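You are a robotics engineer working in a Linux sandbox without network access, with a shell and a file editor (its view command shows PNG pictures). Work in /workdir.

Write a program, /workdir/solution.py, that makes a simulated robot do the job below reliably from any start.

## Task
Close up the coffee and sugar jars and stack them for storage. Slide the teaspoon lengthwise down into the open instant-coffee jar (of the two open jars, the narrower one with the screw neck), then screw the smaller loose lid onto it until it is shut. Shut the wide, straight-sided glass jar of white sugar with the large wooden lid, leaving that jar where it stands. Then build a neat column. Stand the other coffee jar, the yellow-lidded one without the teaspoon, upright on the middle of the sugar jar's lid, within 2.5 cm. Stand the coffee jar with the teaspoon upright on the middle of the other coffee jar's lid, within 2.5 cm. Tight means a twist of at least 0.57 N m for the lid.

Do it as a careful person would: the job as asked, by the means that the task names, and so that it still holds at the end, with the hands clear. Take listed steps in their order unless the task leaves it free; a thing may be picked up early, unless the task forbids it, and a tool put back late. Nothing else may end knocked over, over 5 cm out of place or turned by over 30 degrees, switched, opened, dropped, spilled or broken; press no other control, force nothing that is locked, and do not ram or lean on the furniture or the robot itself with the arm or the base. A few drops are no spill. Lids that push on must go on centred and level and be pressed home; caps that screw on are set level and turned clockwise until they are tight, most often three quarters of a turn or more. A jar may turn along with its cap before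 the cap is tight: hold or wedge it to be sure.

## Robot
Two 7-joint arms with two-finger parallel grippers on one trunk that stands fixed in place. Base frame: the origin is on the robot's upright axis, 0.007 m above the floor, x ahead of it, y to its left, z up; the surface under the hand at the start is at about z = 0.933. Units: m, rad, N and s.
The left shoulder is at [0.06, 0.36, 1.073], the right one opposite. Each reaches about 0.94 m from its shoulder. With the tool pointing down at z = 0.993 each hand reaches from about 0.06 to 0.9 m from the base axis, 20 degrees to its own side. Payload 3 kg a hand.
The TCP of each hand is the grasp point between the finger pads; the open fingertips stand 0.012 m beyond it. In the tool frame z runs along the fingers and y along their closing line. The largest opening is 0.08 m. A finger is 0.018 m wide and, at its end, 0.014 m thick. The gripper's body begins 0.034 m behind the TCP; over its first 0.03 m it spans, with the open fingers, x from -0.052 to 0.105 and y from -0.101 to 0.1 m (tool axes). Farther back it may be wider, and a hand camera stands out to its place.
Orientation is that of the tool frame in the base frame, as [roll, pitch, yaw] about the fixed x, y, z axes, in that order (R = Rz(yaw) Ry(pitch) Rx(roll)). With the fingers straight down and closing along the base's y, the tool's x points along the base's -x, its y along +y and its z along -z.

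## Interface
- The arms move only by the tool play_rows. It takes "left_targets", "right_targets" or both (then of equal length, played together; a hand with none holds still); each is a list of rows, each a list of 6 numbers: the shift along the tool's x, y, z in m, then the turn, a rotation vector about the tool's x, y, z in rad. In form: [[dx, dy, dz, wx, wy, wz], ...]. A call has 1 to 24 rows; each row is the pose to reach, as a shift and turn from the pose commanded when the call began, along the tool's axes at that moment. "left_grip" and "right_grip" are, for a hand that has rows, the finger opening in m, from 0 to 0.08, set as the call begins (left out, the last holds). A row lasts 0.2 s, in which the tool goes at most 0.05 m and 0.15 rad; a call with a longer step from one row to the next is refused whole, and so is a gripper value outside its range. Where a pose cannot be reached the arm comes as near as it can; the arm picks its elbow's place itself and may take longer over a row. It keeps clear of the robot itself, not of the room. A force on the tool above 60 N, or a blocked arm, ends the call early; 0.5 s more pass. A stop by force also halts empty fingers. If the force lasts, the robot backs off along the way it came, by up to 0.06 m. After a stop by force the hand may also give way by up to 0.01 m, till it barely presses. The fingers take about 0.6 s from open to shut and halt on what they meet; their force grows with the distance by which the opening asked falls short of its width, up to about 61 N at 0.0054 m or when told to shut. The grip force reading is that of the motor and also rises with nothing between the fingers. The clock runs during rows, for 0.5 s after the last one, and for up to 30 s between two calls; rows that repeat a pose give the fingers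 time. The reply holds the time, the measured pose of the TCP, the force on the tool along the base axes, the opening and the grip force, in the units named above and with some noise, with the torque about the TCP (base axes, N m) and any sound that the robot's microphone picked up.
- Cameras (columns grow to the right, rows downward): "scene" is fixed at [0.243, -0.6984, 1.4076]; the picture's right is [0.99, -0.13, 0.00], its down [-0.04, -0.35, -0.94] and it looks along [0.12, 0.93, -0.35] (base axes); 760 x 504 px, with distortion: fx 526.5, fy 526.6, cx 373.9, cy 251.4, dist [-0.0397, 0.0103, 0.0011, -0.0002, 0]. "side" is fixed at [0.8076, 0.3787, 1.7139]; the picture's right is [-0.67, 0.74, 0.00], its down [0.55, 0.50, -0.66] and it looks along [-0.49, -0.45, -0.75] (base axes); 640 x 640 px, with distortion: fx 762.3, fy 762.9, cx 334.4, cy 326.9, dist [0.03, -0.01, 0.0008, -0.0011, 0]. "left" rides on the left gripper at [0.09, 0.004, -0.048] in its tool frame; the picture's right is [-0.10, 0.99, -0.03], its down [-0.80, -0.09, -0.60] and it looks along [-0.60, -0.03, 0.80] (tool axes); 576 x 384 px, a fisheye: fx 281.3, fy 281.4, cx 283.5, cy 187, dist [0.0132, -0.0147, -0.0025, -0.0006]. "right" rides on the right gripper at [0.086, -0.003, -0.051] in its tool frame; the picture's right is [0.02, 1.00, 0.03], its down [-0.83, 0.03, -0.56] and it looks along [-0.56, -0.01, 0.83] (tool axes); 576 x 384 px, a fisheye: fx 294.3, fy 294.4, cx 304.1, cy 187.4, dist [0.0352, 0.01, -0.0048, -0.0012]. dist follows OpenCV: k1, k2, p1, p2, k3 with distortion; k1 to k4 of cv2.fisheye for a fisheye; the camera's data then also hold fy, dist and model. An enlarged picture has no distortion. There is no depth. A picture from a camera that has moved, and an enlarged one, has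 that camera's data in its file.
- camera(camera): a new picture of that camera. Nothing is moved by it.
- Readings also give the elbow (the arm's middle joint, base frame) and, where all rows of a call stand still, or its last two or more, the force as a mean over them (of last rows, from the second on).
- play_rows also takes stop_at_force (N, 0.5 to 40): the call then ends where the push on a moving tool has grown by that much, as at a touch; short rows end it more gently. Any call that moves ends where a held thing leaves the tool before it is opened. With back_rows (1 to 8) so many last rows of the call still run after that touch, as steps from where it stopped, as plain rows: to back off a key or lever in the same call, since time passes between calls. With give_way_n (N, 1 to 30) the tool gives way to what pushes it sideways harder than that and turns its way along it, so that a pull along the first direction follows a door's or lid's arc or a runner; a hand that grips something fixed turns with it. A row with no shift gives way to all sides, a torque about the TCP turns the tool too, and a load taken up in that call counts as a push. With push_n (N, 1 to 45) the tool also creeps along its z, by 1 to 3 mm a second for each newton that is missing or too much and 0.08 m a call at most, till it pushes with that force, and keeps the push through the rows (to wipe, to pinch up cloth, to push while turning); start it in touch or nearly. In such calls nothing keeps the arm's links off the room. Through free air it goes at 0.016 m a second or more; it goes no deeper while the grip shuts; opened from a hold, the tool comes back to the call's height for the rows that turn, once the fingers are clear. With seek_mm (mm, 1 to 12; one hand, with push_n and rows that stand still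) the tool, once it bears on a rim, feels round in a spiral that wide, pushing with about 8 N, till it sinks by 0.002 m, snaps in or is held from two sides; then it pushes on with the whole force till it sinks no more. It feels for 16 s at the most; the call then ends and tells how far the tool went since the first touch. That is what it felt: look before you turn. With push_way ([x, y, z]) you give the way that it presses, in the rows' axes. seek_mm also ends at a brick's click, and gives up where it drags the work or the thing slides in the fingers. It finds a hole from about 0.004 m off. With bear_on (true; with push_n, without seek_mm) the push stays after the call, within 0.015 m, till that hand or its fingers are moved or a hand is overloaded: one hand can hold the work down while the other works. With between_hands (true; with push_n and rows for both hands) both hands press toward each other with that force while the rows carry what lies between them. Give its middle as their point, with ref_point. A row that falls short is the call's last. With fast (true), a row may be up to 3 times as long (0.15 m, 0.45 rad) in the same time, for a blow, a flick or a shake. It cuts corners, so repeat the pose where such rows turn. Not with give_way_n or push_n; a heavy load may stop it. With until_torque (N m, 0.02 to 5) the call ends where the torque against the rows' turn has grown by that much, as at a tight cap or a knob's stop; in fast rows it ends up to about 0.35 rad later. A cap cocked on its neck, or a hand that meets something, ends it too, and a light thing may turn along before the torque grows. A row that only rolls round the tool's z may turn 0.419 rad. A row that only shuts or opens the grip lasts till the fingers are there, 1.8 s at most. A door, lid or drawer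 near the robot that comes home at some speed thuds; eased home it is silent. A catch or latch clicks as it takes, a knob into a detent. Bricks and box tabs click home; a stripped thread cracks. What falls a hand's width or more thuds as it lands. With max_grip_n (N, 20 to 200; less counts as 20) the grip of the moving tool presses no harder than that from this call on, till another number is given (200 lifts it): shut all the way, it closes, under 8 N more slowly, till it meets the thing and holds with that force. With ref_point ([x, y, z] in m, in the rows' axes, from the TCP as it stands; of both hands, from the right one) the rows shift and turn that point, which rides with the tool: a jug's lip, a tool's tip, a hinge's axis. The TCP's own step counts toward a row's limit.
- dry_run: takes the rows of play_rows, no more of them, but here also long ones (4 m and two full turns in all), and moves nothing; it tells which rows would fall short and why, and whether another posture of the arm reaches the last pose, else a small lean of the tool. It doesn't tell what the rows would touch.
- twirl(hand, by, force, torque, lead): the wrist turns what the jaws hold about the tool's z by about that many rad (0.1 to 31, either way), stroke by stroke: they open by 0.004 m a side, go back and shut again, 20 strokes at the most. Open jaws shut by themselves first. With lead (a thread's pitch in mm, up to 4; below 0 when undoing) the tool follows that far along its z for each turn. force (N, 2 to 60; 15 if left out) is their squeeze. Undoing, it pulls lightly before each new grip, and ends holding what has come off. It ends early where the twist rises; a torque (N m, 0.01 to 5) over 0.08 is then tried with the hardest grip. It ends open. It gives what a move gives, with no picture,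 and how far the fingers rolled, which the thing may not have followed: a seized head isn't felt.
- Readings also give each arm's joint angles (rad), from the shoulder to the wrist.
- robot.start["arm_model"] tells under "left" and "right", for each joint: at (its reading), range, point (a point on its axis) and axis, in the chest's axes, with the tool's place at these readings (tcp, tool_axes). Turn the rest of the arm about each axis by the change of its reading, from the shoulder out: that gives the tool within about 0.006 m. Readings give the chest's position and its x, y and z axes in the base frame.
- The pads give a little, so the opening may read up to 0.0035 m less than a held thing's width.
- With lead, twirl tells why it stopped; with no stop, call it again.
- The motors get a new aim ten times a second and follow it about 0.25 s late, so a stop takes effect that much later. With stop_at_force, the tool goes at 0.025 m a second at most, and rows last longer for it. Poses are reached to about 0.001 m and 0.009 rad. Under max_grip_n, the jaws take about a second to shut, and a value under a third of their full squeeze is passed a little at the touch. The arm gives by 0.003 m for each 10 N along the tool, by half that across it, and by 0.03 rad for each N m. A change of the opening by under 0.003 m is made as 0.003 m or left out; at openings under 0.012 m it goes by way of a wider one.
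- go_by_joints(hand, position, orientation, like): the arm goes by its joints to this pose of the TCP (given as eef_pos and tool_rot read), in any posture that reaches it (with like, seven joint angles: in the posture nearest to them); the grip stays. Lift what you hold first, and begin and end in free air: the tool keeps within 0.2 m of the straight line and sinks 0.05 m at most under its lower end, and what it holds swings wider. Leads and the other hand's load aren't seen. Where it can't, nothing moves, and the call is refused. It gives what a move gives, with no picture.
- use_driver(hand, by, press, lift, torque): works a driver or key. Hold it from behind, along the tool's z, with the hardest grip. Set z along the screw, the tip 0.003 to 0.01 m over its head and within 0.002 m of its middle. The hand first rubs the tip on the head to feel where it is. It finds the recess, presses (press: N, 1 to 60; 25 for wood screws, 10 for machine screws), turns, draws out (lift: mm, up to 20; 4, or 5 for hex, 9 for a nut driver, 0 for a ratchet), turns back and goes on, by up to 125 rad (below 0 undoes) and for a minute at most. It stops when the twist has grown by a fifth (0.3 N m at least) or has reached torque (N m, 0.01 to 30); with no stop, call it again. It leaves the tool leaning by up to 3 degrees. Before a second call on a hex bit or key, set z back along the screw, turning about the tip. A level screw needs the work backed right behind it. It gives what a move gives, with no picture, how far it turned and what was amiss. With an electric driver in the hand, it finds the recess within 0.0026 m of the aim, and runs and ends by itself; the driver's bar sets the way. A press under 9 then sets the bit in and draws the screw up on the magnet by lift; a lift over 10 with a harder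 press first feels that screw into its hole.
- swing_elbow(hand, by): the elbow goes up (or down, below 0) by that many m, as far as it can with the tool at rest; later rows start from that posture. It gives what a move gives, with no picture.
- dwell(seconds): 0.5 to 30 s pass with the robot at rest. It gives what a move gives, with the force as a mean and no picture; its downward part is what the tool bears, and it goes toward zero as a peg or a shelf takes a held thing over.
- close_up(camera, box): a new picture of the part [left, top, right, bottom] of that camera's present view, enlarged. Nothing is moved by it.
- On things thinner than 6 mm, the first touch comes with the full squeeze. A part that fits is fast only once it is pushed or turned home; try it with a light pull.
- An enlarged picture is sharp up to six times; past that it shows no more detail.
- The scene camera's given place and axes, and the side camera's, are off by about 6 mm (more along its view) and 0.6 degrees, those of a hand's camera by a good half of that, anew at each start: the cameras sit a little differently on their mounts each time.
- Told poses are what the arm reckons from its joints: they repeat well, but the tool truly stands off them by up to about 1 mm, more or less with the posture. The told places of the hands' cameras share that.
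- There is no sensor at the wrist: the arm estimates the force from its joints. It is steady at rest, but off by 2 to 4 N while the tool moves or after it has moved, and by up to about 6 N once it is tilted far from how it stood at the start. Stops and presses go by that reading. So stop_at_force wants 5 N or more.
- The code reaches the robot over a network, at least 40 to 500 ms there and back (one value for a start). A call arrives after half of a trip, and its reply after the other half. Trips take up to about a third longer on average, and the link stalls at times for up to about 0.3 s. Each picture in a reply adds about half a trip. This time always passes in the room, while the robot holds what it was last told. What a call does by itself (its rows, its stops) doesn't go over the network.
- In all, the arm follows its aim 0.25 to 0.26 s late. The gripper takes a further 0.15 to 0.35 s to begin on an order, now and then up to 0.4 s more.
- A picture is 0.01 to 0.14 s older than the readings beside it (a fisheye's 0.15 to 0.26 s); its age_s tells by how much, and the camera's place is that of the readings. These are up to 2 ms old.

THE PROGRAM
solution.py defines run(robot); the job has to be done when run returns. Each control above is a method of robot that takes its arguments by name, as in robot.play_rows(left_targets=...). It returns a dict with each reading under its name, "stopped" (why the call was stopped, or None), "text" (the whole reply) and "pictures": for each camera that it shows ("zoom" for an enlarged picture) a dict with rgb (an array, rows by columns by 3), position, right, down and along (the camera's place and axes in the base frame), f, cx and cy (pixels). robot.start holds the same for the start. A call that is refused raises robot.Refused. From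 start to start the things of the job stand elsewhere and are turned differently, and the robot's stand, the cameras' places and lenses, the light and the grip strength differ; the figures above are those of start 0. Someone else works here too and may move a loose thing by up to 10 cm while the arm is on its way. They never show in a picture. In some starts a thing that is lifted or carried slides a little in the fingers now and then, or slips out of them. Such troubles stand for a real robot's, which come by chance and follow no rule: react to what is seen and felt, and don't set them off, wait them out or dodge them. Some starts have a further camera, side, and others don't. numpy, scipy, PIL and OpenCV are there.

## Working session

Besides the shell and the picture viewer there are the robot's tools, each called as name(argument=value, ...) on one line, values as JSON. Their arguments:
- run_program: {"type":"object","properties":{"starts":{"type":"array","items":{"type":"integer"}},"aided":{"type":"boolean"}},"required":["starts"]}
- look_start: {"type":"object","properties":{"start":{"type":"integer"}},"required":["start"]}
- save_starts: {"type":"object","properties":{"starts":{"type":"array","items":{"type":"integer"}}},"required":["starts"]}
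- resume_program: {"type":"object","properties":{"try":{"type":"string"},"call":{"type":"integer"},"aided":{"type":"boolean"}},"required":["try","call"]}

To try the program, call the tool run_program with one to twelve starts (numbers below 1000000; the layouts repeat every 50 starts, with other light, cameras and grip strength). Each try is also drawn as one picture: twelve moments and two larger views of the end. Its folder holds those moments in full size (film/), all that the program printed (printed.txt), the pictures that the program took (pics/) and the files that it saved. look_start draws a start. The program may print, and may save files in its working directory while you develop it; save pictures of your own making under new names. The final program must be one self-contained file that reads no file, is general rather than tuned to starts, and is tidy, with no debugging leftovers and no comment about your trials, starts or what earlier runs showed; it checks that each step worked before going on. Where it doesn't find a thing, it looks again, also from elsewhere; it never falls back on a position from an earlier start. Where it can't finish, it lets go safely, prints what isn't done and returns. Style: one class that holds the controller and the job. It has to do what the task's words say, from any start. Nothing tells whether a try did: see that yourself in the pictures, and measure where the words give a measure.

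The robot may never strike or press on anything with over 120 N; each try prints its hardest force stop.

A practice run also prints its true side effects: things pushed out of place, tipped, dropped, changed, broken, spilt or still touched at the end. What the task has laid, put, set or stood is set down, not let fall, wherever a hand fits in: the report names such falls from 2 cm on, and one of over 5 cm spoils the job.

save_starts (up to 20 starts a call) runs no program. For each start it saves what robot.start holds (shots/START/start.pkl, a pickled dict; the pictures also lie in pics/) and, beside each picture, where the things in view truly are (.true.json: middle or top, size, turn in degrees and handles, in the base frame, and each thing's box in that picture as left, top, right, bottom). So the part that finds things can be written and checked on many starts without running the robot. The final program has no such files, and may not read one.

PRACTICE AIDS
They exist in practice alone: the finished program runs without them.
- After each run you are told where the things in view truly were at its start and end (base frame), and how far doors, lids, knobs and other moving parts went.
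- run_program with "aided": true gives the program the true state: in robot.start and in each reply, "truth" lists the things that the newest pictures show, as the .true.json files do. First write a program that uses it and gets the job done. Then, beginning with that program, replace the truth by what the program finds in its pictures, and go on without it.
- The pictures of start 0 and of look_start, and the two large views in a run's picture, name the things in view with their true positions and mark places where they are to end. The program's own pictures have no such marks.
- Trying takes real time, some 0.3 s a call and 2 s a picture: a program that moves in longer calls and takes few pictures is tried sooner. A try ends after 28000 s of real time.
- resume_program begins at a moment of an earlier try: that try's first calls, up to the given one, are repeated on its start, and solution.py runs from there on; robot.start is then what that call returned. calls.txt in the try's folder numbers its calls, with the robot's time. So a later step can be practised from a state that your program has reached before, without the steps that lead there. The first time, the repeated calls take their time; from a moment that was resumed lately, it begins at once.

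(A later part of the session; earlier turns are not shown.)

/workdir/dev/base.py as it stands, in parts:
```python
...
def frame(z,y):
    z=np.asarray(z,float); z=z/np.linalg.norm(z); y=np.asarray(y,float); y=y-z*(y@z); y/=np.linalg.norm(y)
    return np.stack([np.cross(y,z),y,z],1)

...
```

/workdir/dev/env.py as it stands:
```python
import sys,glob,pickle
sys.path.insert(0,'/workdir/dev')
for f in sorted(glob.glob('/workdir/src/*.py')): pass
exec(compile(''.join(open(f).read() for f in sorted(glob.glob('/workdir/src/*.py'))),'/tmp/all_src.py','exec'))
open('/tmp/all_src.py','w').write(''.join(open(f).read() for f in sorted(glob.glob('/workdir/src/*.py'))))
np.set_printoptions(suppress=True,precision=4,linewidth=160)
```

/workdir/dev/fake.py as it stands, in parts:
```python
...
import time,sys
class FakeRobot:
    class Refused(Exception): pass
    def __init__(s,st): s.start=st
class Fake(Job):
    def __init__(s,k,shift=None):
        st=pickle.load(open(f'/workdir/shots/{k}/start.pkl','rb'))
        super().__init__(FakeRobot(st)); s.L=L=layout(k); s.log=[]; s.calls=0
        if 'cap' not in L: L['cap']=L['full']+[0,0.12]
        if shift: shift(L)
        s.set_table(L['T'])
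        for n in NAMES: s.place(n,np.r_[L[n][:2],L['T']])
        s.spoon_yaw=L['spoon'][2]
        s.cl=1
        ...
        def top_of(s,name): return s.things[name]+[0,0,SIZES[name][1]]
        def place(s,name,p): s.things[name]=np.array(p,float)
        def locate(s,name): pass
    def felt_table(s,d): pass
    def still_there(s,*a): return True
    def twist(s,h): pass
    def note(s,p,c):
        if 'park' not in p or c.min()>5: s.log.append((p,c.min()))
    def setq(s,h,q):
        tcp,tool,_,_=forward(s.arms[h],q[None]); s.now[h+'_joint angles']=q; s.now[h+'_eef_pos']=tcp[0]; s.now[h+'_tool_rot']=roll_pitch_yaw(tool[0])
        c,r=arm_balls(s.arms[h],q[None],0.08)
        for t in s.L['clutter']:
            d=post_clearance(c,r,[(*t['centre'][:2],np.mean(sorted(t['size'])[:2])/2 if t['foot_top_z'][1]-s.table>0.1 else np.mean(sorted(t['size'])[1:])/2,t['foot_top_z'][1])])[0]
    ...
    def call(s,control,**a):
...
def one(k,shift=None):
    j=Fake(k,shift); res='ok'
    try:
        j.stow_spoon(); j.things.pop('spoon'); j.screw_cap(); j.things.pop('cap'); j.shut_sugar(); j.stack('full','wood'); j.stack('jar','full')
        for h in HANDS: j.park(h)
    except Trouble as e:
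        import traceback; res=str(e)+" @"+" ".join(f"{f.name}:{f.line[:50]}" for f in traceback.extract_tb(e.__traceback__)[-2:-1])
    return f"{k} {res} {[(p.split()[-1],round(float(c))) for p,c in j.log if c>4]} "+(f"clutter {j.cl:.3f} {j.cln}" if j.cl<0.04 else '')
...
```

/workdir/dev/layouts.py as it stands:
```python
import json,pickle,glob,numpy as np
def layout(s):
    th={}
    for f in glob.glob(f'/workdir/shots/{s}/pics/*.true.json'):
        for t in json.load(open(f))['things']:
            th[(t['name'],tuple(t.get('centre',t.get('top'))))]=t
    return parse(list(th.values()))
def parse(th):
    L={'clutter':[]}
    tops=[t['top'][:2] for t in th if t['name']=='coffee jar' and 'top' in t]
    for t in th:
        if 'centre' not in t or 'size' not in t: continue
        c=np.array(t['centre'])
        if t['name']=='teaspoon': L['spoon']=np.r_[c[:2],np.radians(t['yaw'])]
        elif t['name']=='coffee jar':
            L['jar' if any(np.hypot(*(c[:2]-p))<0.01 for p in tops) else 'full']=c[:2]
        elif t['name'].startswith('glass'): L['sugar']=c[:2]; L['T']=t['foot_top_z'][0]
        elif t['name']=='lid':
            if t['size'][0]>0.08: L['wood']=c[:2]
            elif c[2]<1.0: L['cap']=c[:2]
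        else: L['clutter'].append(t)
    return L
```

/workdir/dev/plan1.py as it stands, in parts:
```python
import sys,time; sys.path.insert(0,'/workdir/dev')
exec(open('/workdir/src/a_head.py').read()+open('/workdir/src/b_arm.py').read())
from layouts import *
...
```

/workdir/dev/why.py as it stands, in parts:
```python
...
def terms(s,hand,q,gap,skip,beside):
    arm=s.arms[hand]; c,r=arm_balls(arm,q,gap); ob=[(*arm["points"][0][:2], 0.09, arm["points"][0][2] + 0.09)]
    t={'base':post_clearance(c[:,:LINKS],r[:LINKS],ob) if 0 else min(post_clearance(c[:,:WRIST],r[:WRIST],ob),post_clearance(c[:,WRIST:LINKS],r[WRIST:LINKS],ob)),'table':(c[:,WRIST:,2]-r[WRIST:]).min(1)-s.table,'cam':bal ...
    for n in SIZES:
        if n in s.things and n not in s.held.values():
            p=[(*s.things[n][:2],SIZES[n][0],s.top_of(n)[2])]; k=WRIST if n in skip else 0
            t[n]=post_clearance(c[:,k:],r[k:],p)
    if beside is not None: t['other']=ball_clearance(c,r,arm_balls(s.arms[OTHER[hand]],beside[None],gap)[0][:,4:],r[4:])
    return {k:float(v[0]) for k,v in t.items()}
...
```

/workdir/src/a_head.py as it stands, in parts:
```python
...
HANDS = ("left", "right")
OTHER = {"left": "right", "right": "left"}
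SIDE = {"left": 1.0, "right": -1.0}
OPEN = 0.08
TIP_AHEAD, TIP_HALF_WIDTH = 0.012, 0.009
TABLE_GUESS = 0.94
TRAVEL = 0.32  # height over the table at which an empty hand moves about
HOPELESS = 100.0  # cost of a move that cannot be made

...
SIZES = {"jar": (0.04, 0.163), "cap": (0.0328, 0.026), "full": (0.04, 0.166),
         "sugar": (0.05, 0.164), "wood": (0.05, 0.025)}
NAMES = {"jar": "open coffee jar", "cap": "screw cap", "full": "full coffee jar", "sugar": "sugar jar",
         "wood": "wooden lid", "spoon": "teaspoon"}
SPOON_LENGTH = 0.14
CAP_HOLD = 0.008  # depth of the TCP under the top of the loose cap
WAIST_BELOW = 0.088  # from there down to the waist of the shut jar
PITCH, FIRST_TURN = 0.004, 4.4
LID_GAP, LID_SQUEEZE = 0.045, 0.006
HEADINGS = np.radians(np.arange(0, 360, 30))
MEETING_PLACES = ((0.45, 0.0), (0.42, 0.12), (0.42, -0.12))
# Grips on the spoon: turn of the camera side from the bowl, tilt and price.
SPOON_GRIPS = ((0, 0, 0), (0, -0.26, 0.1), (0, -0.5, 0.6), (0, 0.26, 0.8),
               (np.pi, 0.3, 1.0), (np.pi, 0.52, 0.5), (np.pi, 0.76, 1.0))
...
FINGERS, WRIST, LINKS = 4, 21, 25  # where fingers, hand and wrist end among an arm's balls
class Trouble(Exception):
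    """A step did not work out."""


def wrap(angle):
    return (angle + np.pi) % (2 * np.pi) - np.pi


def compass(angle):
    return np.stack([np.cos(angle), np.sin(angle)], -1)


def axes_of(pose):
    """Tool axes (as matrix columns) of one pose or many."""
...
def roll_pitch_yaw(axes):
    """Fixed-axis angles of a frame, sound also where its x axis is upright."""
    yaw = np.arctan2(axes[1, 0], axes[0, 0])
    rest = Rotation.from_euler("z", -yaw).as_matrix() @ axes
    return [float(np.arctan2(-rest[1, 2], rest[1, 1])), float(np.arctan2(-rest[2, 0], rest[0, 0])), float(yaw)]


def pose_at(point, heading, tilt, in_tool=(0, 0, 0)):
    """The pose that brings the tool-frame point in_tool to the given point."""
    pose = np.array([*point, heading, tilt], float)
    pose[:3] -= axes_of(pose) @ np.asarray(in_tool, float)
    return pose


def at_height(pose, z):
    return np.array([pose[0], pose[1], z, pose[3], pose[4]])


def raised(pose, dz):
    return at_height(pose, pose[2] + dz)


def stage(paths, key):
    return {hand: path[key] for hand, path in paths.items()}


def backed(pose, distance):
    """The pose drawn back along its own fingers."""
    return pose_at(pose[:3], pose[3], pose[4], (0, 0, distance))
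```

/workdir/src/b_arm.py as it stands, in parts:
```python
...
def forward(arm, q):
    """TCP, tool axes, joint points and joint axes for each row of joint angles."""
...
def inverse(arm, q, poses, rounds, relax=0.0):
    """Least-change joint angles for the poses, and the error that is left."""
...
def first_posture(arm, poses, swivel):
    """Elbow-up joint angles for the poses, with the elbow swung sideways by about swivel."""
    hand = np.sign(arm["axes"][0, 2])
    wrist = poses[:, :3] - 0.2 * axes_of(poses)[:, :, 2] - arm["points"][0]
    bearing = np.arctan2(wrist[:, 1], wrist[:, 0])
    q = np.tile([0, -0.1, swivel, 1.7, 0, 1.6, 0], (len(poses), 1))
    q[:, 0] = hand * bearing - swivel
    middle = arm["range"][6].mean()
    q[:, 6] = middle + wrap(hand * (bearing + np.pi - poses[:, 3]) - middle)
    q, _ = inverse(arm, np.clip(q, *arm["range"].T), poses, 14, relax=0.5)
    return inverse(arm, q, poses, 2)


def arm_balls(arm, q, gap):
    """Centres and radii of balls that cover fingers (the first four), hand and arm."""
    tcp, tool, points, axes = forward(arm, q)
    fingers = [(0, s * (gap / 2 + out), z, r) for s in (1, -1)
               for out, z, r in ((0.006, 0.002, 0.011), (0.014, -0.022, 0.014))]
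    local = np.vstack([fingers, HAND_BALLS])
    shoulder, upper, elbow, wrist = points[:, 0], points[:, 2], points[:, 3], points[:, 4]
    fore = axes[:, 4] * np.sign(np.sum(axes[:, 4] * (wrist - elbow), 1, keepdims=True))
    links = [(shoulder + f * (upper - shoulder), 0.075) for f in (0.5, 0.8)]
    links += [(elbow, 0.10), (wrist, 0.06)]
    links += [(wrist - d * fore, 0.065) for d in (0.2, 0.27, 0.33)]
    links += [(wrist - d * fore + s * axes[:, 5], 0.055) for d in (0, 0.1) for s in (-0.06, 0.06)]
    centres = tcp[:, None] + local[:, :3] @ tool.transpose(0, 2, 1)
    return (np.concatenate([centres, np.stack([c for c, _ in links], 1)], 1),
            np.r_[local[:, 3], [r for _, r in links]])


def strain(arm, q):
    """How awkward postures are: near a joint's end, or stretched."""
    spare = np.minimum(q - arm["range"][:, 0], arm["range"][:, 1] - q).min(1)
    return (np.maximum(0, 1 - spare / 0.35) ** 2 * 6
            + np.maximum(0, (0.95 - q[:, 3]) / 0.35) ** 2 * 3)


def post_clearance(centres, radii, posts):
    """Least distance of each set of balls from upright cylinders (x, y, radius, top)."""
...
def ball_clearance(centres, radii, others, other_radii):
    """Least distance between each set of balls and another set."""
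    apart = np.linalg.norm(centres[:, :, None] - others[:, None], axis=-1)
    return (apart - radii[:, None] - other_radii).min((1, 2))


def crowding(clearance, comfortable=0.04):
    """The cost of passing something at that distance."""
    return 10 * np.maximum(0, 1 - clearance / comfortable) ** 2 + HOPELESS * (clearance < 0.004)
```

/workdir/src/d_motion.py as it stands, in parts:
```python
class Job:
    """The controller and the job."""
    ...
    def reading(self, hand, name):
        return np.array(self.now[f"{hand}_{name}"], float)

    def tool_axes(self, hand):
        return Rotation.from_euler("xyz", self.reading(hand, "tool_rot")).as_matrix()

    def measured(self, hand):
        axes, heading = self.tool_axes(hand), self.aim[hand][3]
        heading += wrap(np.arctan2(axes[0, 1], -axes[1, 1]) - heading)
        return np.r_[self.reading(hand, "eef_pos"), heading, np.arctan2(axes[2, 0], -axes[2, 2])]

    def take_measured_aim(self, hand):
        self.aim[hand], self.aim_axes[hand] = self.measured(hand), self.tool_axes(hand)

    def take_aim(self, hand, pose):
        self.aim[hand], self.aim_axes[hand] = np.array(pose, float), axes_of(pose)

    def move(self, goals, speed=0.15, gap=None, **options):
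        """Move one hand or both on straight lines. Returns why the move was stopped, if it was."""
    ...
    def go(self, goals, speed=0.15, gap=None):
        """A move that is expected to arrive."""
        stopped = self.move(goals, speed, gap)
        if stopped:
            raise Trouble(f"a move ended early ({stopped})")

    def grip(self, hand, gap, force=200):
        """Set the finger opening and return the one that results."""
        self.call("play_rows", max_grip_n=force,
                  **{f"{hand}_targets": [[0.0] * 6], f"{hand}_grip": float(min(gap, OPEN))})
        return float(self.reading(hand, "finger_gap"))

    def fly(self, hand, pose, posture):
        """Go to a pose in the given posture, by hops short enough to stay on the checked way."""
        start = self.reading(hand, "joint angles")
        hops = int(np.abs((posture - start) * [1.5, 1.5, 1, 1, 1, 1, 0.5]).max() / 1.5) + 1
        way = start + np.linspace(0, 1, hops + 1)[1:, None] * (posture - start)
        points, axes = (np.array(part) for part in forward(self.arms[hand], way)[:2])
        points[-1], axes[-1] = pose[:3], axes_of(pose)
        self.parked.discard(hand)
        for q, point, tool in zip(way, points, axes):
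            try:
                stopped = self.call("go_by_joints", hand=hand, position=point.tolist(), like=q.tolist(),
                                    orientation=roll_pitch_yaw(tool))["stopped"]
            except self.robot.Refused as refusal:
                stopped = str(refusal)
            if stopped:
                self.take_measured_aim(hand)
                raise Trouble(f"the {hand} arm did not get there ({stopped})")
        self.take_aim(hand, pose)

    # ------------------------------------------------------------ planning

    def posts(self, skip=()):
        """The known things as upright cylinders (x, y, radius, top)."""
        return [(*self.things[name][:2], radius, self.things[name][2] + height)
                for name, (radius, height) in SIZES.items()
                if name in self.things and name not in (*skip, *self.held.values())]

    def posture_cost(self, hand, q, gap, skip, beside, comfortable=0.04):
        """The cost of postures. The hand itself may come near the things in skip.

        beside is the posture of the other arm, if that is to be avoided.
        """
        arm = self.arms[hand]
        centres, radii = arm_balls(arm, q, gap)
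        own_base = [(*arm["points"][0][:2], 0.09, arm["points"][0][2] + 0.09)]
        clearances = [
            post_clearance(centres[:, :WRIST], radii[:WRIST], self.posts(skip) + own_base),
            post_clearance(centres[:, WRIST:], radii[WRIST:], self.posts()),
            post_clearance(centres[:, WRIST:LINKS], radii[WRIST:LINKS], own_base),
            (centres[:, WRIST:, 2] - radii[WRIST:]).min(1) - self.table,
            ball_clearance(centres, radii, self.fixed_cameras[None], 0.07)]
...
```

```bash
cd /workdir && python3 - <<'EOF'
s=open('src/d_motion.py').read()
head=s[:s.index("    def fly(self, hand, pose, posture):")]
rest='''    def fly(self, hand, pose, posture):
        """Go to a pose in the given posture, by hops short enough to stay on the checked way."""
        self.parked.discard(hand)
        for longest in (1.5, 0.7, 0.3):
            start = self.reading(hand, "joint angles")
            _, (lift,) = self.flights(hand, posture[None], self.reading(OTHER[hand], "joint angles"))
            hops = int(np.abs((posture - start) * [1.5, 1.5, 1, 1, 1, 1, 0.5]).max() / longest) + 1
            way = on_the_way(start, posture, lift, np.linspace(0, 1, max(hops, 4 * (lift > 0)) + 1)[1:, None])
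            points, axes = (np.array(part) for part in forward(self.arms[hand], way)[:2])
            points[-1], axes[-1] = pose[:3], axes_of(pose)
            try:
                for q, point, tool in zip(way, points, axes):
                    stopped = self.call("go_by_joints", hand=hand, position=point.tolist(), like=q.tolist(),
                                        orientation=roll_pitch_yaw(tool))["stopped"]
                    self.take_measured_aim(hand)
                    if stopped:
                        raise Trouble(f"the {hand} arm was stopped ({stopped})")
            except self.robot.Refused:
                continue
            self.take_aim(hand, pose)
            return
        raise Trouble(f"the {hand} arm found no way to its pose")

    # ------------------------------------------------------------ planning

    def posts(self, skip=()):
        """The known things as upright cylinders (x, y, radius, top)."""
        return [(*self.things[name][:2], radius, self.things[name][2] + height)
                for name, (radius, height) in SIZES.items()
                if name in self.things and name not in (*skip, *self.held.values())]

    def posture_cost(self, hand, q, gap, skip, beside, load=0.0, comfortable=0.04):
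        """The cost of postures. The hand itself may come near the things in skip.

        beside is the other arm's posture, or None; load is how far a held thing stands out.
        """
        arm = self.arms[hand]
        centres, radii = arm_balls(arm, q, gap)
        own_base = [(*arm["points"][0][:2], 0.09, arm["points"][0][2] + 0.09)]
        clearances = [
            post_clearance(centres[:, :FINGERS] - [0, 0, load], radii[:FINGERS], self.posts(skip)),
            post_clearance(centres[:, FINGERS:WRIST], radii[FINGERS:WRIST], self.posts(skip)),
            post_clearance(centres[:, WRIST:], radii[WRIST:], self.posts()),
            post_clearance(centres[:, :LINKS], radii[:LINKS], own_base),
            (centres[:, WRIST:, 2] - radii[WRIST:]).min(1) - self.table,
            ball_clearance(centres, radii, self.fixed_cameras[None], 0.07)]
        if beside is not None:
            others, _ = arm_balls(self.arms[OTHER[hand]], beside[None], gap)
            clearances.append(ball_clearance(centres, radii, others[:, FINGERS:], radii[FINGERS:]))
        return strain(arm, q) + crowding(np.min(clearances, axis=0), comfortable)

    def flights(self, hand, postures, beside):
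        """The cost of going to each posture, and how far the shoulder had best lift on the way."""
        now, load = self.reading(hand, "joint angles"), LOADS.get(self.held.get(hand), 0.0)
        best, lifts = np.full(len(postures), np.inf), np.zeros(len(postures))
        for lift in (0.0, 0.25, 0.5):
            dear = np.flatnonzero(best > 6 * lift)
            cost = 2 * lift + 0.5 * np.max([
                self.posture_cost(hand, on_the_way(now, postures[dear], lift, share), OPEN, (), beside, load, 0.07)
                for share in np.linspace(0.1, 1, 10)], axis=0)
            lifts[dear[cost < best[dear]]] = lift
            best[dear] = np.minimum(best[dear], cost)
        return best, lifts

    def rate(self, hand, paths, gap, skip, beside, from_here):
        """The cost of each path of key poses, and the postures at those poses."""
        arm, count = self.arms[hand], len(paths)
        now = self.reading(hand, "joint angles")
        if from_here:
            q, cost = np.tile(now, (count, 1)), np.zeros(count)
        else:
            paths, swivels = np.tile(paths, (3, 1, 1)), np.repeat([0, -0.7, 0.7], count)
            q, miss = first_posture(arm, paths[:, 0], swivels)
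            cost = HOPELESS * (miss > 0.002)
        postures = [q]
        for start, end in zip(paths.transpose(1, 0, 2), paths.transpose(1, 0, 2)[1:]):
            steps = int(np.abs((end - start) / [0.03, 0.03, 0.04, 0.25, 0.2]).max()) + 1
            q = q.copy()
            for share in np.linspace(0, 1, steps + 1)[1:]:
                live = cost < HOPELESS
                q[live], miss = inverse(arm, q[live], (start + share * (end - start))[live], 2)
                cost[live] = np.maximum(cost[live], self.posture_cost(hand, q[live], gap, skip, beside)
                                        + HOPELESS * (miss > 0.002))
            postures.append(q)
        if not from_here:
            live = cost < HOPELESS
            cost[live] += self.flights(hand, postures[0][live], beside)[0]
            cost += 0.1 * np.linalg.norm((postures[0] - now) * [1, 1, 1, 1, 1, 1, 0.4], axis=1)
        cost = cost.reshape(-1, count)
        return cost.min(0), np.stack(postures, 1)[cost.argmin(0) * count + np.arange(count)]

    def aloft(self, hand, pose):
        """A pose over the given one that is clear of the jars and within easy reach."""
        lowest = self.table + CLEAR + LOADS.get(self.held.get(hand), 0.0)
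        high = at_height(pose, max(pose[2], lowest + 0.07))
        fingers = axes_of(pose)[:, 2]
        for _ in range(25):
            wrist = high[:3] - WRIST_BEHIND * fingers - self.arms[hand]["points"][0]
            along = wrist @ fingers
            stretch = np.hypot(along, np.linalg.norm(wrist - along * fingers) - WRIST_ASIDE)
            if stretch < EASY_REACH or high[2] < pose[2] + 0.01:
                break
            high[:3] -= 0.01 * (np.array([0, 0, 1]) if high[2] > lowest else wrist * [1, 1, 0] / np.hypot(*wrist[:2]))
        return high

    def weigh(self, options, gap=OPEN, skip=(), from_here=()):
        """The costs of options, each a pair of {hand: key poses} and a price of its own.

        Also returns the postures to begin them in. The hands in from_here stand at their first
        pose already; the others come from aloft and go back there.
        """
        costs = np.array([price for _, price in options], float)
        postures = [{} for _ in options]
        alone = len(options[0][0]) == 1
        for hand, other in OTHER.items():
            users = [i for i, (paths, _) in enumerate(options) if hand in paths and costs[i] < HOPELESS / 2]
            if users:
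                paths = [options[i][0][hand] for i in users]
                if not from_here:
                    paths = [[self.aloft(hand, path[0]), *path, self.aloft(hand, path[-1])] for path in paths]
                beside = self.reading(other, "joint angles") if other in self.held else self.rests.get(other)
                cost, q = self.rate(hand, np.array(paths, float), gap, skip, beside if alone else None,
                                    hand in from_here)
                costs[users] += cost
                for i, posture in zip(users, q):
                    postures[i][hand] = posture
        for i in np.flatnonzero((costs < HOPELESS / 2) & (not alone)):
            (left, radii), (right, _) = (arm_balls(self.arms[hand], postures[i][hand], gap) for hand in HANDS)
            costs[i] += crowding(ball_clearance(left[:, FINGERS:], radii[FINGERS:],
                                                right[:, FINGERS:], radii[FINGERS:]).min(), 0.03)
        return costs, postures

    def plan(self, options, purpose, gap=OPEN, skip=(), from_here=()):
        """The paths of the cheapest option, and the postures to begin them in."""
        costs, postures = self.weigh(options, gap, skip, from_here)
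        best = int(costs.argmin())
        self.note(purpose, costs)
        if costs[best] >= HOPELESS / 2:
            raise Blocked(f"no clear way to {purpose}")
        return ({hand: np.array(path, float) for hand, path in options[best][0].items()},
                {hand: q[0] for hand, q in postures[best].items()})

    def begin(self, options, purpose, gap=None, skip=()):
        """Plan a move, clear an idle arm away and go to the first poses. Returns the paths."""
        self.rise()
        paths, postures = self.plan(options, purpose, gap or OPEN, skip)
        self.park(OTHER[next(iter(paths))])
        for hand, path in paths.items():
            self.fly(hand, self.aloft(hand, path[0]), postures[hand])
            if gap and hand not in self.held:
                self.grip(hand, gap)
        if any(self.aim[hand][2] > path[0][2] for hand, path in paths.items()):
            self.go(stage(paths, 0), 0.09)
        return paths

    def rise(self):
        """Bring hands that are down among the things aloft."""
        goals = {hand: self.aloft(hand, self.aim[hand]) for hand in HANDS}
        goals = {hand: goal for hand, goal in goals.items() if goal[2] > self.aim[hand][2] + 0.03}
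        if goals:
            self.go(goals)

    def park(self, hand):
        """Take an empty hand out to its own side, well away from where the column grows."""
        if hand in self.parked or hand in self.held:
            return
        options = []
        for rank, (x, y) in enumerate(((0.36, 0.50), (0.30, 0.62), (0.42, 0.66), (0.22, 0.72))):
            pose = np.array([x, SIDE[hand] * y, self.table + 0.45, np.pi + SIDE[hand] * 0.5, 0])
            near = sum(max(0, 0.36 - np.linalg.norm(pose[:2] - place[:2])) for place in self.things.values())
            options.append(({hand: [pose]}, 0.3 * rank + 30 * near))
        paths, postures = self.plan(options, "park an arm")
        self.fly(hand, paths[hand][0], postures[hand])
        self.rests[hand] = postures[hand]
        self.parked.add(hand)

'''
open('src/d_motion.py','w').write(head+rest)

s=open('src/b_arm.py').read()
s=s.replace("""    q = np.tile([0, -0.1, swivel, 1.7, 0, 1.6, 0], (len(poses), 1))
    q[:, 0] = hand * bearing - swivel
""","""    q = np.tile([0, -0.1, 0, 1.7, 0, 1.6, 0], (len(poses), 1))
    q[:, 0], q[:, 2] = hand * bearing - swivel, swivel
""")
s=s.replace('''def arm_balls(arm, q, gap):''','''def on_the_way(start, end, lift, share):
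    """The posture at that share of the way from start to end, the shoulder lifting in between."""
    return start + share * (end - start) - lift * np.minimum(1, 2 - np.abs(4 * share - 2)) * np.eye(7)[1]


def arm_balls(arm, q, gap):''')
s=s.replace("""    return (np.maximum(0, 1 - spare / 0.35) ** 2 * 6
""","""    return (np.maximum(0, 1 - spare / 0.35) ** 2 * 6 + HOPELESS * (spare < 0.02)
""")
open('src/b_arm.py','w').write(s)

s=open('src/a_head.py').read()
s=s.replace("TRAVEL = 0.32  # height over the table at which an empty hand moves about\n","CLEAR = 0.23  # least height over the table at which an empty hand moves about\nWRIST_BEHIND, WRIST_ASIDE, EASY_REACH = 0.207, 0.088, 0.69\n")
s=s.replace("SPOON_LENGTH = 0.14\n","SPOON_LENGTH = 0.14\nLOADS = {\"spoon\": 0.11, \"jar\": 0.12, \"full\": 0.12}  # extra height that a held thing needs\n")
s=s.replace('''    """A step did not work out."""
''','''    """A step did not work out."""


class Blocked(Trouble):
    """The arms have no clear way to do a move."""
''')
open('src/a_head.py','w').write(s)
EOF
cat > src/f_job.py <<'EOF'
    # ------------------------------------------------------------ taking and setting down

    def reach_for(self, name, grasps, gap=OPEN, make_room=True):
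        """Bring one hand or both close over a thing and see that it is still there.

        grasps gives the options, whose paths begin with a hovering and a gripping pose.
        """
        for _ in range(5):
            self.locate(name)
            try:
                paths = self.begin(grasps(), f"take the {NAMES[name]}", gap, (name,))
            except Blocked:
                if not make_room:
                    raise
                self.make_room(name, grasps, gap)
                continue
            if self.still_there(next(iter(paths)), name):
                return paths
        raise Trouble(f"the {NAMES[name]} could not be reached")

    def make_room(self, name, grasps, gap):
        """Move a coffee jar, or else the wooden lid, to where the wanted grip becomes possible."""
        movable = [other for other in ("jar", "full") if other != name and self.on_table(other)]
        movable.sort(key=lambda other: np.linalg.norm(self.things[other] - self.things[name]))
        for other in movable + ["wood"] * (name == "wood"):
            was, costs, spots = self.things[other], [], self.free_spots(other)
            for spot in spots:
                self.things[other] = spot
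                costs.append(self.weigh(grasps(), gap, (name,))[0].min())
            self.things[other] = was
            if min(costs, default=HOPELESS) < HOPELESS / 2:
                spot = spots[int(np.argmin(costs + 0.5 * np.arange(len(costs))))]
                return self.drag_lid(spot) if other == "wood" else self.carry(other, spot, make_room=False)
        raise Blocked(f"there is no room to take the {NAMES[name]}")

    def free_spots(self, name):
        """A few bare places on the table for a thing: the roomiest and handiest first."""
        grid = np.array(list(itertools.product(np.arange(0.3, 0.66, 0.02), np.arange(-0.3, 0.36, 0.02))))
        apart = np.linalg.norm(grid[:, None] - [place[:2] for other, place in self.things.items() if other != name],
                               axis=2)
        price = (np.maximum(0, 0.22 - apart) ** 2).sum(1) * 40 + np.linalg.norm(grid - [0.45, 0.05], axis=1)
        spots = []
        for i in np.argsort(price):
            if (len(spots) < 4 and apart[i].min() > 0.115 and self.bare(grid[i])
                    and all(np.linalg.norm(grid[i] - spot[:2]) > 0.08 for spot in spots)):
                spots.append(np.r_[grid[i], self.table])
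        return spots

    def touch_down(self, hand, height, margin=0.012):
        """Lower the hand until it meets something at about that height; returns how far above."""
        self.go({hand: at_height(self.aim[hand], min(height + margin, self.aim[hand][2]))}, 0.06)
        stopped = self.move({hand: at_height(self.aim[hand], height - 0.012)}, 0.015, stop_at_force=6)
        if not stopped or "row's line" not in stopped:
            raise Trouble(f"nothing was felt under the {hand} hand ({stopped})")
        return self.measured(hand)[2] - height

    def seize(self, hand, name, least, most, force=200):
        """Shut the fingers on a thing that has to be between least and most wide."""
        gap = self.grip(hand, 0, force)
        if not least < gap < most:
            raise Trouble(f"the fingers missed the {NAMES[name]}")
        self.held[hand] = name

    def release(self, hand, gap=OPEN):
        self.grip(hand, gap)
        self.held.pop(hand, None)

    def jar_grasps(self, name, foot):
        """Ways to take a jar by its top and stand it with its foot at the given point."""
        options, top = [], self.top_of(name) - [0, 0, 0.012]
        goal = top + foot - self.things[name]
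        high = max(goal[2] + 0.03, top[2] + 0.21)
        for hand, heading, swing, tilt in itertools.product(HANDS, HEADINGS, (0, -0.7, 0.7),
                                                            np.radians([0, 25, 45, 65, 80])):
            grasp, stand = (pose_at(point, turn, tilt, (0, 0, 0.002 + 0.003 * tilt))
                            for point, turn in ((top, heading), (goal, heading + swing)))
            options.append(({hand: [raised(grasp, 0.07), grasp, at_height(grasp, high), at_height(stand, high),
                                    stand, raised(backed(stand, 0.06), 0.03)]}, tilt + 0.2 * abs(swing)))
        return options

    def carry(self, name, foot, make_room=True):
        (hand, path), = self.reach_for(name, lambda: self.jar_grasps(name, foot), OPEN, make_room).items()
        _, grasp, lifted, over, stand, away = path
        self.go({hand: grasp}, 0.05)
        self.seize(hand, name, 0.054, 0.072)
        self.go({hand: raised(grasp, 0.03)}, 0.05)
        self.go({hand: lifted})
        self.go({hand: over}, 0.12)
        self.touch_down(hand, stand[2], 0.02)
        self.release(hand)
        self.place(name, foot)
        self.go({hand: away}, 0.06)

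    # ------------------------------------------------------------ the teaspoon

    def spoon_insertions(self, hand):
        x, y, rim = self.top_of("jar")
        return [({hand: [[x, y, rim + height, heading, 0] for height in (SPOON_LENGTH + 0.015, -0.012, 0.05)]}, 0)
                for heading in HEADINGS]

    def spoon_grasps(self):
        """Grips across the stem that leave the end of the handle free for the other hand."""
        options = []
        for hand in HANDS:
            later = self.weigh(self.spoon_insertions(OTHER[hand]), 0.02, ("jar",))[0].min()
            for along, skew, (turn, tilt, price) in itertools.product((-0.02, -0.005), (0, -0.3, 0.3, -0.6, 0.6),
                                                                      SPOON_GRIPS):
                point = [*(self.things["spoon"][:2] + along * compass(self.spoon_yaw)), self.table]
                grasp = pose_at(point, self.spoon_yaw + turn + skew, tilt,
                                (-np.sign(tilt) * TIP_HALF_WIDTH, 0, TIP_AHEAD))
                options.append(({hand: [raised(grasp, 0.06), grasp, raised(grasp, 0.06)]},
                                later + price + 30 * (along + 0.02) + 12 * skew ** 2))
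        return options

    def pick_spoon(self):
        """Take the spoon off the table. Returns the hand, and the handle's end and way in its frame."""
        (hand, (hover, grasp, _)), = self.reach_for("spoon", self.spoon_grasps, 0.035).items()
        self.felt_table(self.touch_down(hand, grasp[2]))
        self.go({hand: raised(self.aim[hand], 0.001)}, 0.02)
        self.seize(hand, "spoon", 0.0012, 0.016, 30)
        pinch = (grasp[:3] + axes_of(grasp) @ [-np.sign(grasp[4]) * TIP_HALF_WIDTH, 0, TIP_AHEAD])[:2]
        behind = SPOON_LENGTH / 2 + (pinch - self.things["spoon"][:2]) @ compass(self.spoon_yaw)
        way = np.r_[compass(grasp[3]), 0] * np.sign(np.cos(grasp[3] - self.spoon_yaw))
        end = np.r_[pinch, self.table + 0.005] - behind * way
        end, way = (end - self.measured(hand)[:3]) @ self.tool_axes(hand), way @ self.tool_axes(hand)
        self.go({hand: hover}, 0.06)
        return hand, end, way

    def hand_over(self, giver, end, way):
        """Let the other hand take the end of the handle, in line with its fingers."""
        taker, options = OTHER[giver], []
        for (x, y), heading, slant in itertools.product(MEETING_PLACES, HEADINGS, np.radians([25, 50])):
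            point, facing = [x, y, self.table + 0.38], np.sign(way[0])
            offer = pose_at(point, heading + np.pi * (facing < 0), facing * slant - np.arctan2(way[0], way[2]),
                            end + 0.004 * way)
            for take in (pose_at(point, heading, slant), pose_at(point, heading + np.pi, -slant)):
                options.append(({giver: [offer, offer, backed(offer, 0.1)],
                                 taker: [backed(take, 0.14), take, take]}, 0))
        paths = self.begin(options, "hand the teaspoon over", 0.035)
        self.go({taker: paths[taker][1]}, 0.08)
        self.seize(taker, "spoon", 0.004, 0.016, 30)
        self.release(giver, 0.035)
        self.go({giver: paths[giver][2]})
        return taker

    def stow_spoon(self):
        hand = self.hand_over(*self.pick_spoon())
        self.locate("jar")
        _, inside, out = self.begin(self.spoon_insertions(hand), "put the teaspoon in", 0.02, ("jar",))[hand]
        if self.move({hand: inside}, 0.025, stop_at_force=6):
            raise Trouble("the teaspoon met something on its way into the jar")
        self.release(hand, self.reading(hand, "finger_gap") + 0.005)
        self.go({hand: out}, 0.04)

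    # ------------------------------------------------------------ the screw cap

    def screwings(self, hand):
        x, y, rim = self.top_of("jar")
        return [({hand: [[x, y, rim + height, heading - turn, 0]
                         for height, turn in ((0.06, 0), (0, 0), (0, FIRST_TURN), (0.19, FIRST_TURN))]}, 0)
                for heading in np.arange(0, 2 * np.pi, 0.2)]

    def cap_grasps(self):
        options = []
        for hand in HANDS:
            later = self.weigh(self.screwings(hand), OPEN, ("jar",))[0].min()
            for heading in np.arange(0, 2 * np.pi, 0.2):
                grasp = pose_at(self.top_of("cap") - [0, 0, CAP_HOLD], heading, 0)
                options.append(({hand: [raised(grasp, 0.07), grasp, raised(grasp, 0.07)]}, later))
        return options

    def screw_cap(self):
        (hand, (hover, grasp, _)), = self.reach_for("cap", self.cap_grasps).items()
        self.go({hand: grasp}, 0.05)
        self.seize(hand, "cap", 0.058, 0.072)
        self.go({hand: hover}, 0.06)
        self.locate("jar")
        _, seat, turned, lifted = self.begin(self.screwings(hand), "screw the cap on", skip=("jar",))[hand]
        above = self.touch_down(hand, seat[2] + 0.006 - CAP_HOLD, 0.03)
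        if above > 0.005:
            raise Trouble("the cap did not drop onto the neck")
        start = self.measured(hand)[2]
        self.go({hand: at_height(seat, start - 0.003)}, 0.02)
        self.go({hand: at_height(turned, start - 0.003 - PITCH * FIRST_TURN / (2 * np.pi))})
        self.held[hand] = "jar"
        del self.things["cap"]
        self.go({hand: raised(turned, 0.03)}, 0.05)
        self.go({hand: lifted})
        self.tighten(hand)
        self.put_back(hand, "jar")

    def put_back(self, hand, name):
        """Stand the jar that hangs straight under the hand where it came from."""
        here, options = self.aim[hand], []
        for swing in np.arange(-3, 3.1, 0.5):
            stand = pose_at(self.top_of(name) - [0, 0, 0.005], here[3] + swing, here[4])
            options.append(({hand: [here, raised(stand, 0.195), stand, raised(stand, 0.06)]}, 0.1 * abs(swing)))
        _, over, stand, away = self.plan(options, "put the jar down", from_here=(hand,))[0][hand]
        self.go({hand: over})
        self.touch_down(hand, stand[2], 0.02)
        self.release(hand)
        self.go({hand: away}, 0.06)

    def tighten(self, hand):
        """Hold the jar up by its cap, take its waist with the other hand and twist the cap tight."""
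        helper, here, options = OTHER[hand], self.aim[hand], []
        for (x, y), back, side in itertools.product(MEETING_PLACES, np.arange(1.6, 4.5, 0.3), (0, np.pi)):
            top = np.array([x, y, self.table + 0.40, here[3] + back, 0])
            waist = pose_at(top[:3] - [0, 0, WAIST_BELOW], top[3] + side, -np.pi / 2, (0, 0, 0.007))
            options.append(({hand: [here, top, top - [0, 0, 0, 1.5, 0]],
                             helper: [backed(waist, 0.14), waist, waist]}, -0.2 * back))
        paths, postures = self.plan(options, "hold the jar with both hands", from_here=(hand,))
        self.go({hand: paths[hand][1]})
        away, waist, _ = paths[helper]
        self.fly(helper, away, postures[helper])
        self.go({helper: waist}, 0.06, OPEN)
        self.seize(helper, "jar", 0.064, 0.078)
        self.twist(hand)
        self.release(helper)
        self.go({helper: away}, 0.08)
        self.park(helper)

    # ------------------------------------------------------------ the wooden lid

    def lid_grasps(self):
        """Ways to carry the lid, which is too wide for one hand, between the fingertips of both."""
        edge, seat = self.top_of("wood") - [0, 0, 0.006], self.top_of("sugar") + [0, 0, 0.010]
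        over, tip = seat + [0, 0, 0.05], (TIP_HALF_WIDTH, 0, TIP_AHEAD)
        reach = np.sqrt(SIZES["wood"][0] ** 2 - (LID_GAP / 2) ** 2)
        keys = [(edge + [0, 0, 0.07], 0, 0.012), (edge, 0, 0.012), (np.r_[edge[:2], over[2]], 0, 0),
                (over, 1, 0), (seat, 1, 0), (over, 1, 0.03)]
        options = []
        for bearing, swing, tilts in itertools.product(np.radians(np.arange(-190, 11, 10)), (0, -0.6, 0.6), LID_TILTS):
            paths = {}
            for hand, tilt, heading in zip(HANDS, tilts, (bearing, bearing + np.pi)):
                paths[hand] = [pose_at(point - (reach + out) * np.r_[compass(heading + swing * turned), 0],
                                       heading + swing * turned + np.pi * (tilt < 0), tilt,
                                       np.multiply(tip, [np.sign(tilt), 1, 1])) for point, turned, out in keys]
            options.append((paths, abs(swing)))
        return options

    def lay_lid(self):
        paths = self.reach_for("wood", self.lid_grasps, LID_GAP)

        def hold(key, inward, up=0.0):
            return {hand: pose + [*(inward * np.sign(pose[4]) * compass(pose[3])), up, 0, 0]
                    for hand, pose in stage(paths, key).items()}

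        self.go(hold(1, 0), 0.05)
        self.go(hold(1, 0.012 + LID_SQUEEZE), 0.02)
        self.go(hold(1, 0.012 + LID_SQUEEZE, 0.03), 0.04)
        self.go(hold(2, LID_SQUEEZE), 0.1)
        self.go(hold(3, LID_SQUEEZE), 0.1)
        self.go(hold(4, LID_SQUEEZE, 0.025), 0.05)
        self.move(hold(4, LID_SQUEEZE, -0.004), 0.01, stop_at_force=6)
        left = self.aim["left"][2] - paths["left"][4][2]
        self.go(hold(4, -0.02, left), 0.03)
        self.go(hold(5, 0))

    def press_lid(self):
        top = self.top_of("wood") + [0, 0, TIP_AHEAD]
        options = [({hand: [pose_at(top + [0, 0, 0.04], heading, 0), pose_at(top, heading, 0)]}, 0)
                   for hand, heading in itertools.product(HANDS, HEADINGS)]
        (hand, (hover, on)), = self.begin(options, "press the lid home", 0.04, ("sugar", "wood")).items()
        self.touch_down(hand, on[2], 0.025)
        self.go({hand: raised(self.aim[hand], -0.011)}, 0.01)
        self.go({hand: hover})

    def shut_sugar(self):
        self.locate("sugar")
        self.lay_lid()
        self.place("wood", self.top_of("sugar") - [0, 0, 0.009])
        self.press_lid()

    # ------------------------------------------------------------ the column

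    def stack(self, name, base):
        self.locate(base)
        self.carry(name, self.top_of(base))

EOF
python3 - <<'EOF'
s=open('/workdir/src/a_head.py').read()
s=s.replace("# Grips on the spoon","LID_TILTS = np.radians([(-18, -18), (-28, -28), (-10, -28), (-28, -10), (45, 45), (45, -28), (-28, 45)])\n# Grips on the spoon")
open('/workdir/src/a_head.py','w').write(s)
s=open('/workdir/dev/fake.py').read()
s=s.replace("        if 'cap' not in L: L['cap']=L['full']+[0,0.12]\n","""        rng=np.random.default_rng(k)
        if k in CAPS: L['cap']=np.array(CAPS[k])
        while 'cap' not in L:
            c=np.array([L['full'][0]+rng.uniform(-0.05,0.03),rng.uniform(0.13,0.32)])
            if min(np.linalg.norm(c-L[n][:2]) for n in ('jar','full','spoon'))>0.11: L['cap']=c
""").replace("class FakeRobot","CAPS={0:(.539,.237),9:(.669,.199),11:(.76,.265),13:(.717,.159),20:(.517,.187),24:(.76,.168)}\nclass FakeRobot")
s=s.replace("j.things.pop('cap'); ","")
s=s.replace("    def twist(s,h): pass\n","""    def twist(s,h): pass
    def bare(s,p): return p[0]>min(s.L[n][0] for n in NAMES)+0.05 and all(np.linalg.norm(p-t['centre'][:2])>0.07+np.median(t['size'])/2 for t in s.L['clutter'])
    def make_room(s,name,*a):
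        s.log.append(('ROOM-'+name,99)); return Job.make_room(s,name,*a)
    if not hasattr(Job,'drag_lid'):
        def drag_lid(s,p): s.log.append(('DRAG',99)); s.place('wood',p)
""")
open('/workdir/dev/fake.py','w').write(s)
EOF
export OMP_NUM_THREADS=1 OPENBLAS_NUM_THREADS=1; time python3 dev/fake.py
```

```text
0 ok [('teaspoon', 4), ('cap', 4), ('lid', 11)] 
1 ok [('lid', 11)] 
2 ok [('teaspoon', 5), ('lid', 11)] 
3 ok [('lid', 11)] 
4 ok [('cap', 5), ('lid', 11)] 
5 ok [('teaspoon', 10), ('cap', 7), ('lid', 11)] 
6 ok [('lid', 11)] 
7 ok [('lid', 11)] 
8 ok [('arm', 8), ('lid', 12)] 
9 ok [('cap', 7), ('lid', 11)] multiprocessing.pool.RemoteTraceback: 
"""
Traceback (most recent call last):
  File "/tmp/all_src.py", line 491, in reach_for
    paths = self.begin(grasps(), f"take the {NAMES[name]}", gap, (name,))
  File "/tmp/all_src.py", line 450, in begin
    paths, postures = self.plan(options, purpose, gap or OPEN, skip)
                      ~~~~~~~~~^^^^^^^^^^^^^^^^^^^^^^^^^^^^^^^^^^^^^
  File "/tmp/all_src.py", line 443, in plan
    raise Blocked(f"no clear way to {purpose}")
Blocked: no clear way to take the wooden lid

During handling of the above exception, another exception occurred:

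Traceback (most recent call last):
  File "/workdir/dev/fake.py", line 63, in one
    j.stow_spoon(); j.things.pop('spoon'); j.screw_cap(); j.shut_sugar(); j.stack('full','wood'); j.stack('jar','full')
                                                          ~~~~~~~~~~~~^^
  File "/tmp/all_src.py", line 751, in shut_sugar
    self.lay_lid()
    ~~~~~~~~~~~~^^
  File "/tmp/all_src.py", line 723, in lay_lid
    paths = self.reach_for("wood", self.lid_grasps, LID_GAP)
  File "/tmp/all_src.py", line 495, in reach_for
    self.make_room(name, grasps, gap)
    ~~~~~~~~~~~~~~^^^^^^^^^^^^^^^^^^^
  File "/workdir/dev/fake.py", line 34, in make_room
    s.log.append(('ROOM-'+name,99)); return Job.make_room(s,name,*a)
                                            ~~~~~~~~~~~~~^^^^^^^^^^^
  File "/tmp/all_src.py", line 503, in make_room
    movable = [other for other in ("jar", "full") if other != name and self.on_table(other)]
                                                                       ^^^^^^^^^^^^^
AttributeError: 'Fake' object has no attribute 'on_table'. Did you mean: 'set_table'?
"""

The above exception was the direct cause of the following exception:

Traceback (most recent call last):
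  File "/workdir/dev/fake.py", line 71, in <module>
    for r in P.imap(one,[int(a) for a in sys.argv[1:]] or range(40)): print(r,flush=True)
             ~~~~~~^^^^^^^^^^^^^^^^^^^^^^^^^^^^^^^^^^^^^^^^^^^^^^^^^
AttributeError: 'Fake' object has no attribute 'on_table'

real	0m35.938s
user	1m8.575s
sys	0m1.715s
```

```bash
cd /workdir && python3 - <<'EOF'
s=open('src/f_job.py').read()
s=s.replace("""                (over, 1, 0), (seat, 1, 0), (over, 1, 0.03)]""","""                (over, 1, 0), (over, 1, 0.03)]""")
s=s.replace("""        self.go(hold(4, LID_SQUEEZE, 0.025), 0.05)
        self.move(hold(4, LID_SQUEEZE, -0.004), 0.01, stop_at_force=6)
        left = self.aim["left"][2] - paths["left"][4][2]
        self.go(hold(4, -0.02, left), 0.03)
        self.go(hold(5, 0))
""","""        self.go(hold(3, LID_SQUEEZE, -0.025), 0.05)
        self.move(hold(3, LID_SQUEEZE, -0.054), 0.01, stop_at_force=6)
        left = self.aim["left"][2] - paths["left"][3][2]
        self.go(hold(3, -0.02, left), 0.03)
        self.go(hold(4, 0))
""")
s=s.replace("""    def free_spots(self""","""    def on_table(self, name):
        return self.things[name][2] < self.table + 0.05

    def free_spots(self""")
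open('src/f_job.py','w').write(s)
EOF
export OMP_NUM_THREADS=1 OPENBLAS_NUM_THREADS=1; time python3 dev/fake.py 2>&1 | tail -42
```

```text
0 ok [('teaspoon', 4), ('cap', 4)] 
1 ok [] 
2 ok [('teaspoon', 5)] clutter 0.027 ('saucer', 'take the wooden lid')
3 ok [] 
4 ok [('cap', 5)] 
5 ok [('teaspoon', 10), ('cap', 7)] 
6 ok [] 
7 ok [('lid', 5)] 
8 ok [('arm', 8), ('lid', 5)] 
9 ok [('cap', 7)] 
10 ok [('lid', 102), ('ROOM-wood', 99), ('DRAG', 99)] 
11 there is no room to take the open coffee jar @make_room:s.log.append(('ROOM-'+name,99)); return Job.make_r [('lid', 100), ('ROOM-wood', 99), ('lid', 15), ('jar', 60), ('ROOM-jar', 99)] 
12 ok [] 
13 a move ended early (out of reach) @lay_lid:self.go(hold(3, LID_SQUEEZE), 0.1) [('lid', 6)] 
14 ok [] clutter 0.036 ('saucer', 'take the wooden lid')
15 ok [('lid', 12)] 
16 ok [('lid', 101), ('ROOM-wood', 99), ('DRAG', 99)] 
17 ok [] 
18 ok [] 
19 ok [('lid', 101), ('ROOM-wood', 99), ('DRAG', 99)] 
20 ok [] 
21 ok [] 
22 ok [('cap', 7)] 
23 ok [] 
24 ok [('cap', 4), ('jar', 5)] 
25 ok [] 
26 ok [('lid', 11), ('arm', 9)] 
27 ok [('cap', 6), ('lid', 7)] 
28 ok [('lid', 108), ('ROOM-wood', 99)] 
29 ok [('teaspoon', 5), ('lid', 109), ('ROOM-wood', 99)] 
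30 ok [('lid', 6)] 
31 ok [] 
32 ok [] 
33 ok [('cap', 100), ('ROOM-cap', 99), ('lid', 6)] 
34 ok [('lid', 7)] 
35 ok [('lid', 7)] 
36 ok [('lid', 102), ('ROOM-wood', 99)] 
37 ok [('cap', 7)] 
38 ok [] 
39 ok [('lid', 9)] 
real	2m47.214s
user	5m18.729s
sys	0m5.637s
```

```bash
cd /workdir && python3 - <<'EOF'
s=open('src/f_job.py').read()
a=s.index("    def lid_grasps(self):"); b=s.index("    def press_lid(self):")
s=s[:a]+'''    def drag_lid(self, spot):
        """Slide the wooden lid over the table under two fingertips."""
        def strokes():
            level = self.top_of("wood")[2] + TIP_AHEAD
            keys = [(self.things["wood"], 0.06), (self.things["wood"], 0), (spot, 0), (spot, 0.06)]
            return [({hand: [[*place[:2], level + up, heading, 0] for place, up in keys]}, 0)
                    for hand, heading in itertools.product(HANDS, HEADINGS)]

        (hand, (_, on, there, away)), = self.reach_for("wood", strokes, LID_GAP, make_room=False).items()
        level = on[2] + self.touch_down(hand, on[2]) - 0.003
        self.go({hand: at_height(on, level)}, 0.02)
        self.go({hand: at_height(there, level)}, 0.05)
        self.go({hand: away}, 0.06)
        self.place("wood", spot)

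    def lid_grasps(self):
        """Ways to carry the lid, which is too wide for one hand, between the fingertips of both."""
        edge, over = self.top_of("wood") - [0, 0, 0.006], self.top_of("sugar") + [0, 0, 0.05]
        reach = np.sqrt(SIZES["wood"][0] ** 2 - (LID_GAP / 2) ** 2)
        keys = [(edge + [0, 0, 0.07], 0, 0.012), (edge, 0, 0.012), (edge, 0, -LID_SQUEEZE),
                (np.r_[edge[:2], over[2]], 0, -LID_SQUEEZE), (over, 1, -LID_SQUEEZE), (over, 1, 0.03)]
        options = []
        for bearing, tilts, swing, lean in itertools.product(np.radians(np.arange(-190, 11, 10)), LID_TILTS,
                                                             (0, -0.6, 0.6), (0, 0.5)):
            paths = {hand: [] for hand in HANDS}
            for (point, arrived, out), (hand, tilt) in itertools.product(keys, zip(HANDS, tilts)):
                inward, sign = bearing + np.pi * (hand == "right") + swing * arrived, np.sign(tilt)
                paths[hand].append(pose_at(point - (reach + out) * np.r_[compass(inward), 0],
                                           inward + np.pi * (tilt < 0), tilt + sign * lean * arrived,
                                           (sign * TIP_HALF_WIDTH, 0, TIP_AHEAD)))
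            options.append((paths, abs(swing) + 4 * lean))
        return options

    def lay_lid(self):
        paths = self.reach_for("wood", self.lid_grasps, LID_GAP)

        def hold(key, up=0.0):
            return {hand: raised(pose, up) for hand, pose in stage(paths, key).items()}

        self.go(hold(1), 0.05)
        self.go(hold(2), 0.02)
        self.go(hold(2, 0.03), 0.04)
        self.go(hold(3), 0.1)
        self.go(hold(4), 0.1)
        self.go(hold(4, -0.02), 0.05)
        self.move(hold(4, -0.044), 0.01, stop_at_force=6)
        left = self.aim["left"][2] - paths["left"][4][2]
        self.go(hold(5, left), 0.03)
        self.go(hold(5))

'''+s[b:]
a=s.index("    def free_spots(self"); b=s.index("    def touch_down(self")
s=s[:a]+'''    def free_spots(self, name):
        """A few bare places on the table for a thing: the roomiest and handiest first."""
        grid = np.array(list(itertools.product(np.arange(0.26, 0.66, 0.02), np.arange(-0.3, 0.36, 0.02))))
        here = self.things[name][:2]
        others = np.array([place[:2] for other, place in self.things.items() if other != name])
        way = here + np.linspace(0.3 if name == "wood" else 1, 1, 8)[:, None, None] * (grid - here)
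        apart = np.linalg.norm(way[:, :, None] - others, axis=3)
        price = (60 * (np.maximum(0, 0.24 - apart[-1]) ** 2).sum(1) + np.linalg.norm(grid - [0.45, 0.05], axis=1)
                 + 0.5 * np.linalg.norm(grid - here, axis=1))
        spots = []
        for i in np.argsort(price):
            if (len(spots) < 4 and apart[:, i].min() > 0.11
                    and all(np.linalg.norm(grid[i] - spot[:2]) > 0.06 for spot in [here, *spots])
                    and self.bare(grid[i])):
                spots.append(np.r_[grid[i], self.table])
        return spots

'''+s[b:]
open('src/f_job.py','w').write(s)
s=open('src/b_arm.py').read()
s=s.replace("HOPELESS * (spare < 0.02)","HOPELESS * ((spare < 0.02) | (q[:, 3] < 0.62))")
open('src/b_arm.py','w').write(s)
EOF
sed -i 's/min(post_clearance(c\[:,:WRIST\]/min(post_clearance(c[:,:WRIST]/' dev/why.py
export OMP_NUM_THREADS=1 OPENBLAS_NUM_THREADS=1; time python3 dev/fake.py 10 11 13 15 16 19 28 29 33 36 2>&1 | tail -42
```

```text
10 ok [('lid', 101), ('ROOM-wood', 99)] 
11 no clear way to park an arm @park:paths, postures = self.plan(options, "park an arm" [('lid', 10), ('jar', 6), ('arm', 57)] 
13 ok [('lid', 5)] 
15 no clear way to take the wooden lid @begin:paths, postures = self.plan(options, purpose, gap  [('lid', 101), ('ROOM-wood', 99), ('lid', 100)] 
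16 ok [('lid', 101), ('ROOM-wood', 99)] 
19 ok [('lid', 100), ('ROOM-wood', 99)] 
28 ok [('lid', 103), ('ROOM-wood', 99)] 
29 ok [('teaspoon', 5), ('lid', 109), ('ROOM-wood', 99)] 
33 ok [('cap', 100), ('ROOM-cap', 99), ('lid', 4)] 
36 ok [('lid', 104), ('ROOM-wood', 99), ('lid', 7)] 
real	1m56.873s
user	3m32.309s
sys	0m2.943s
```

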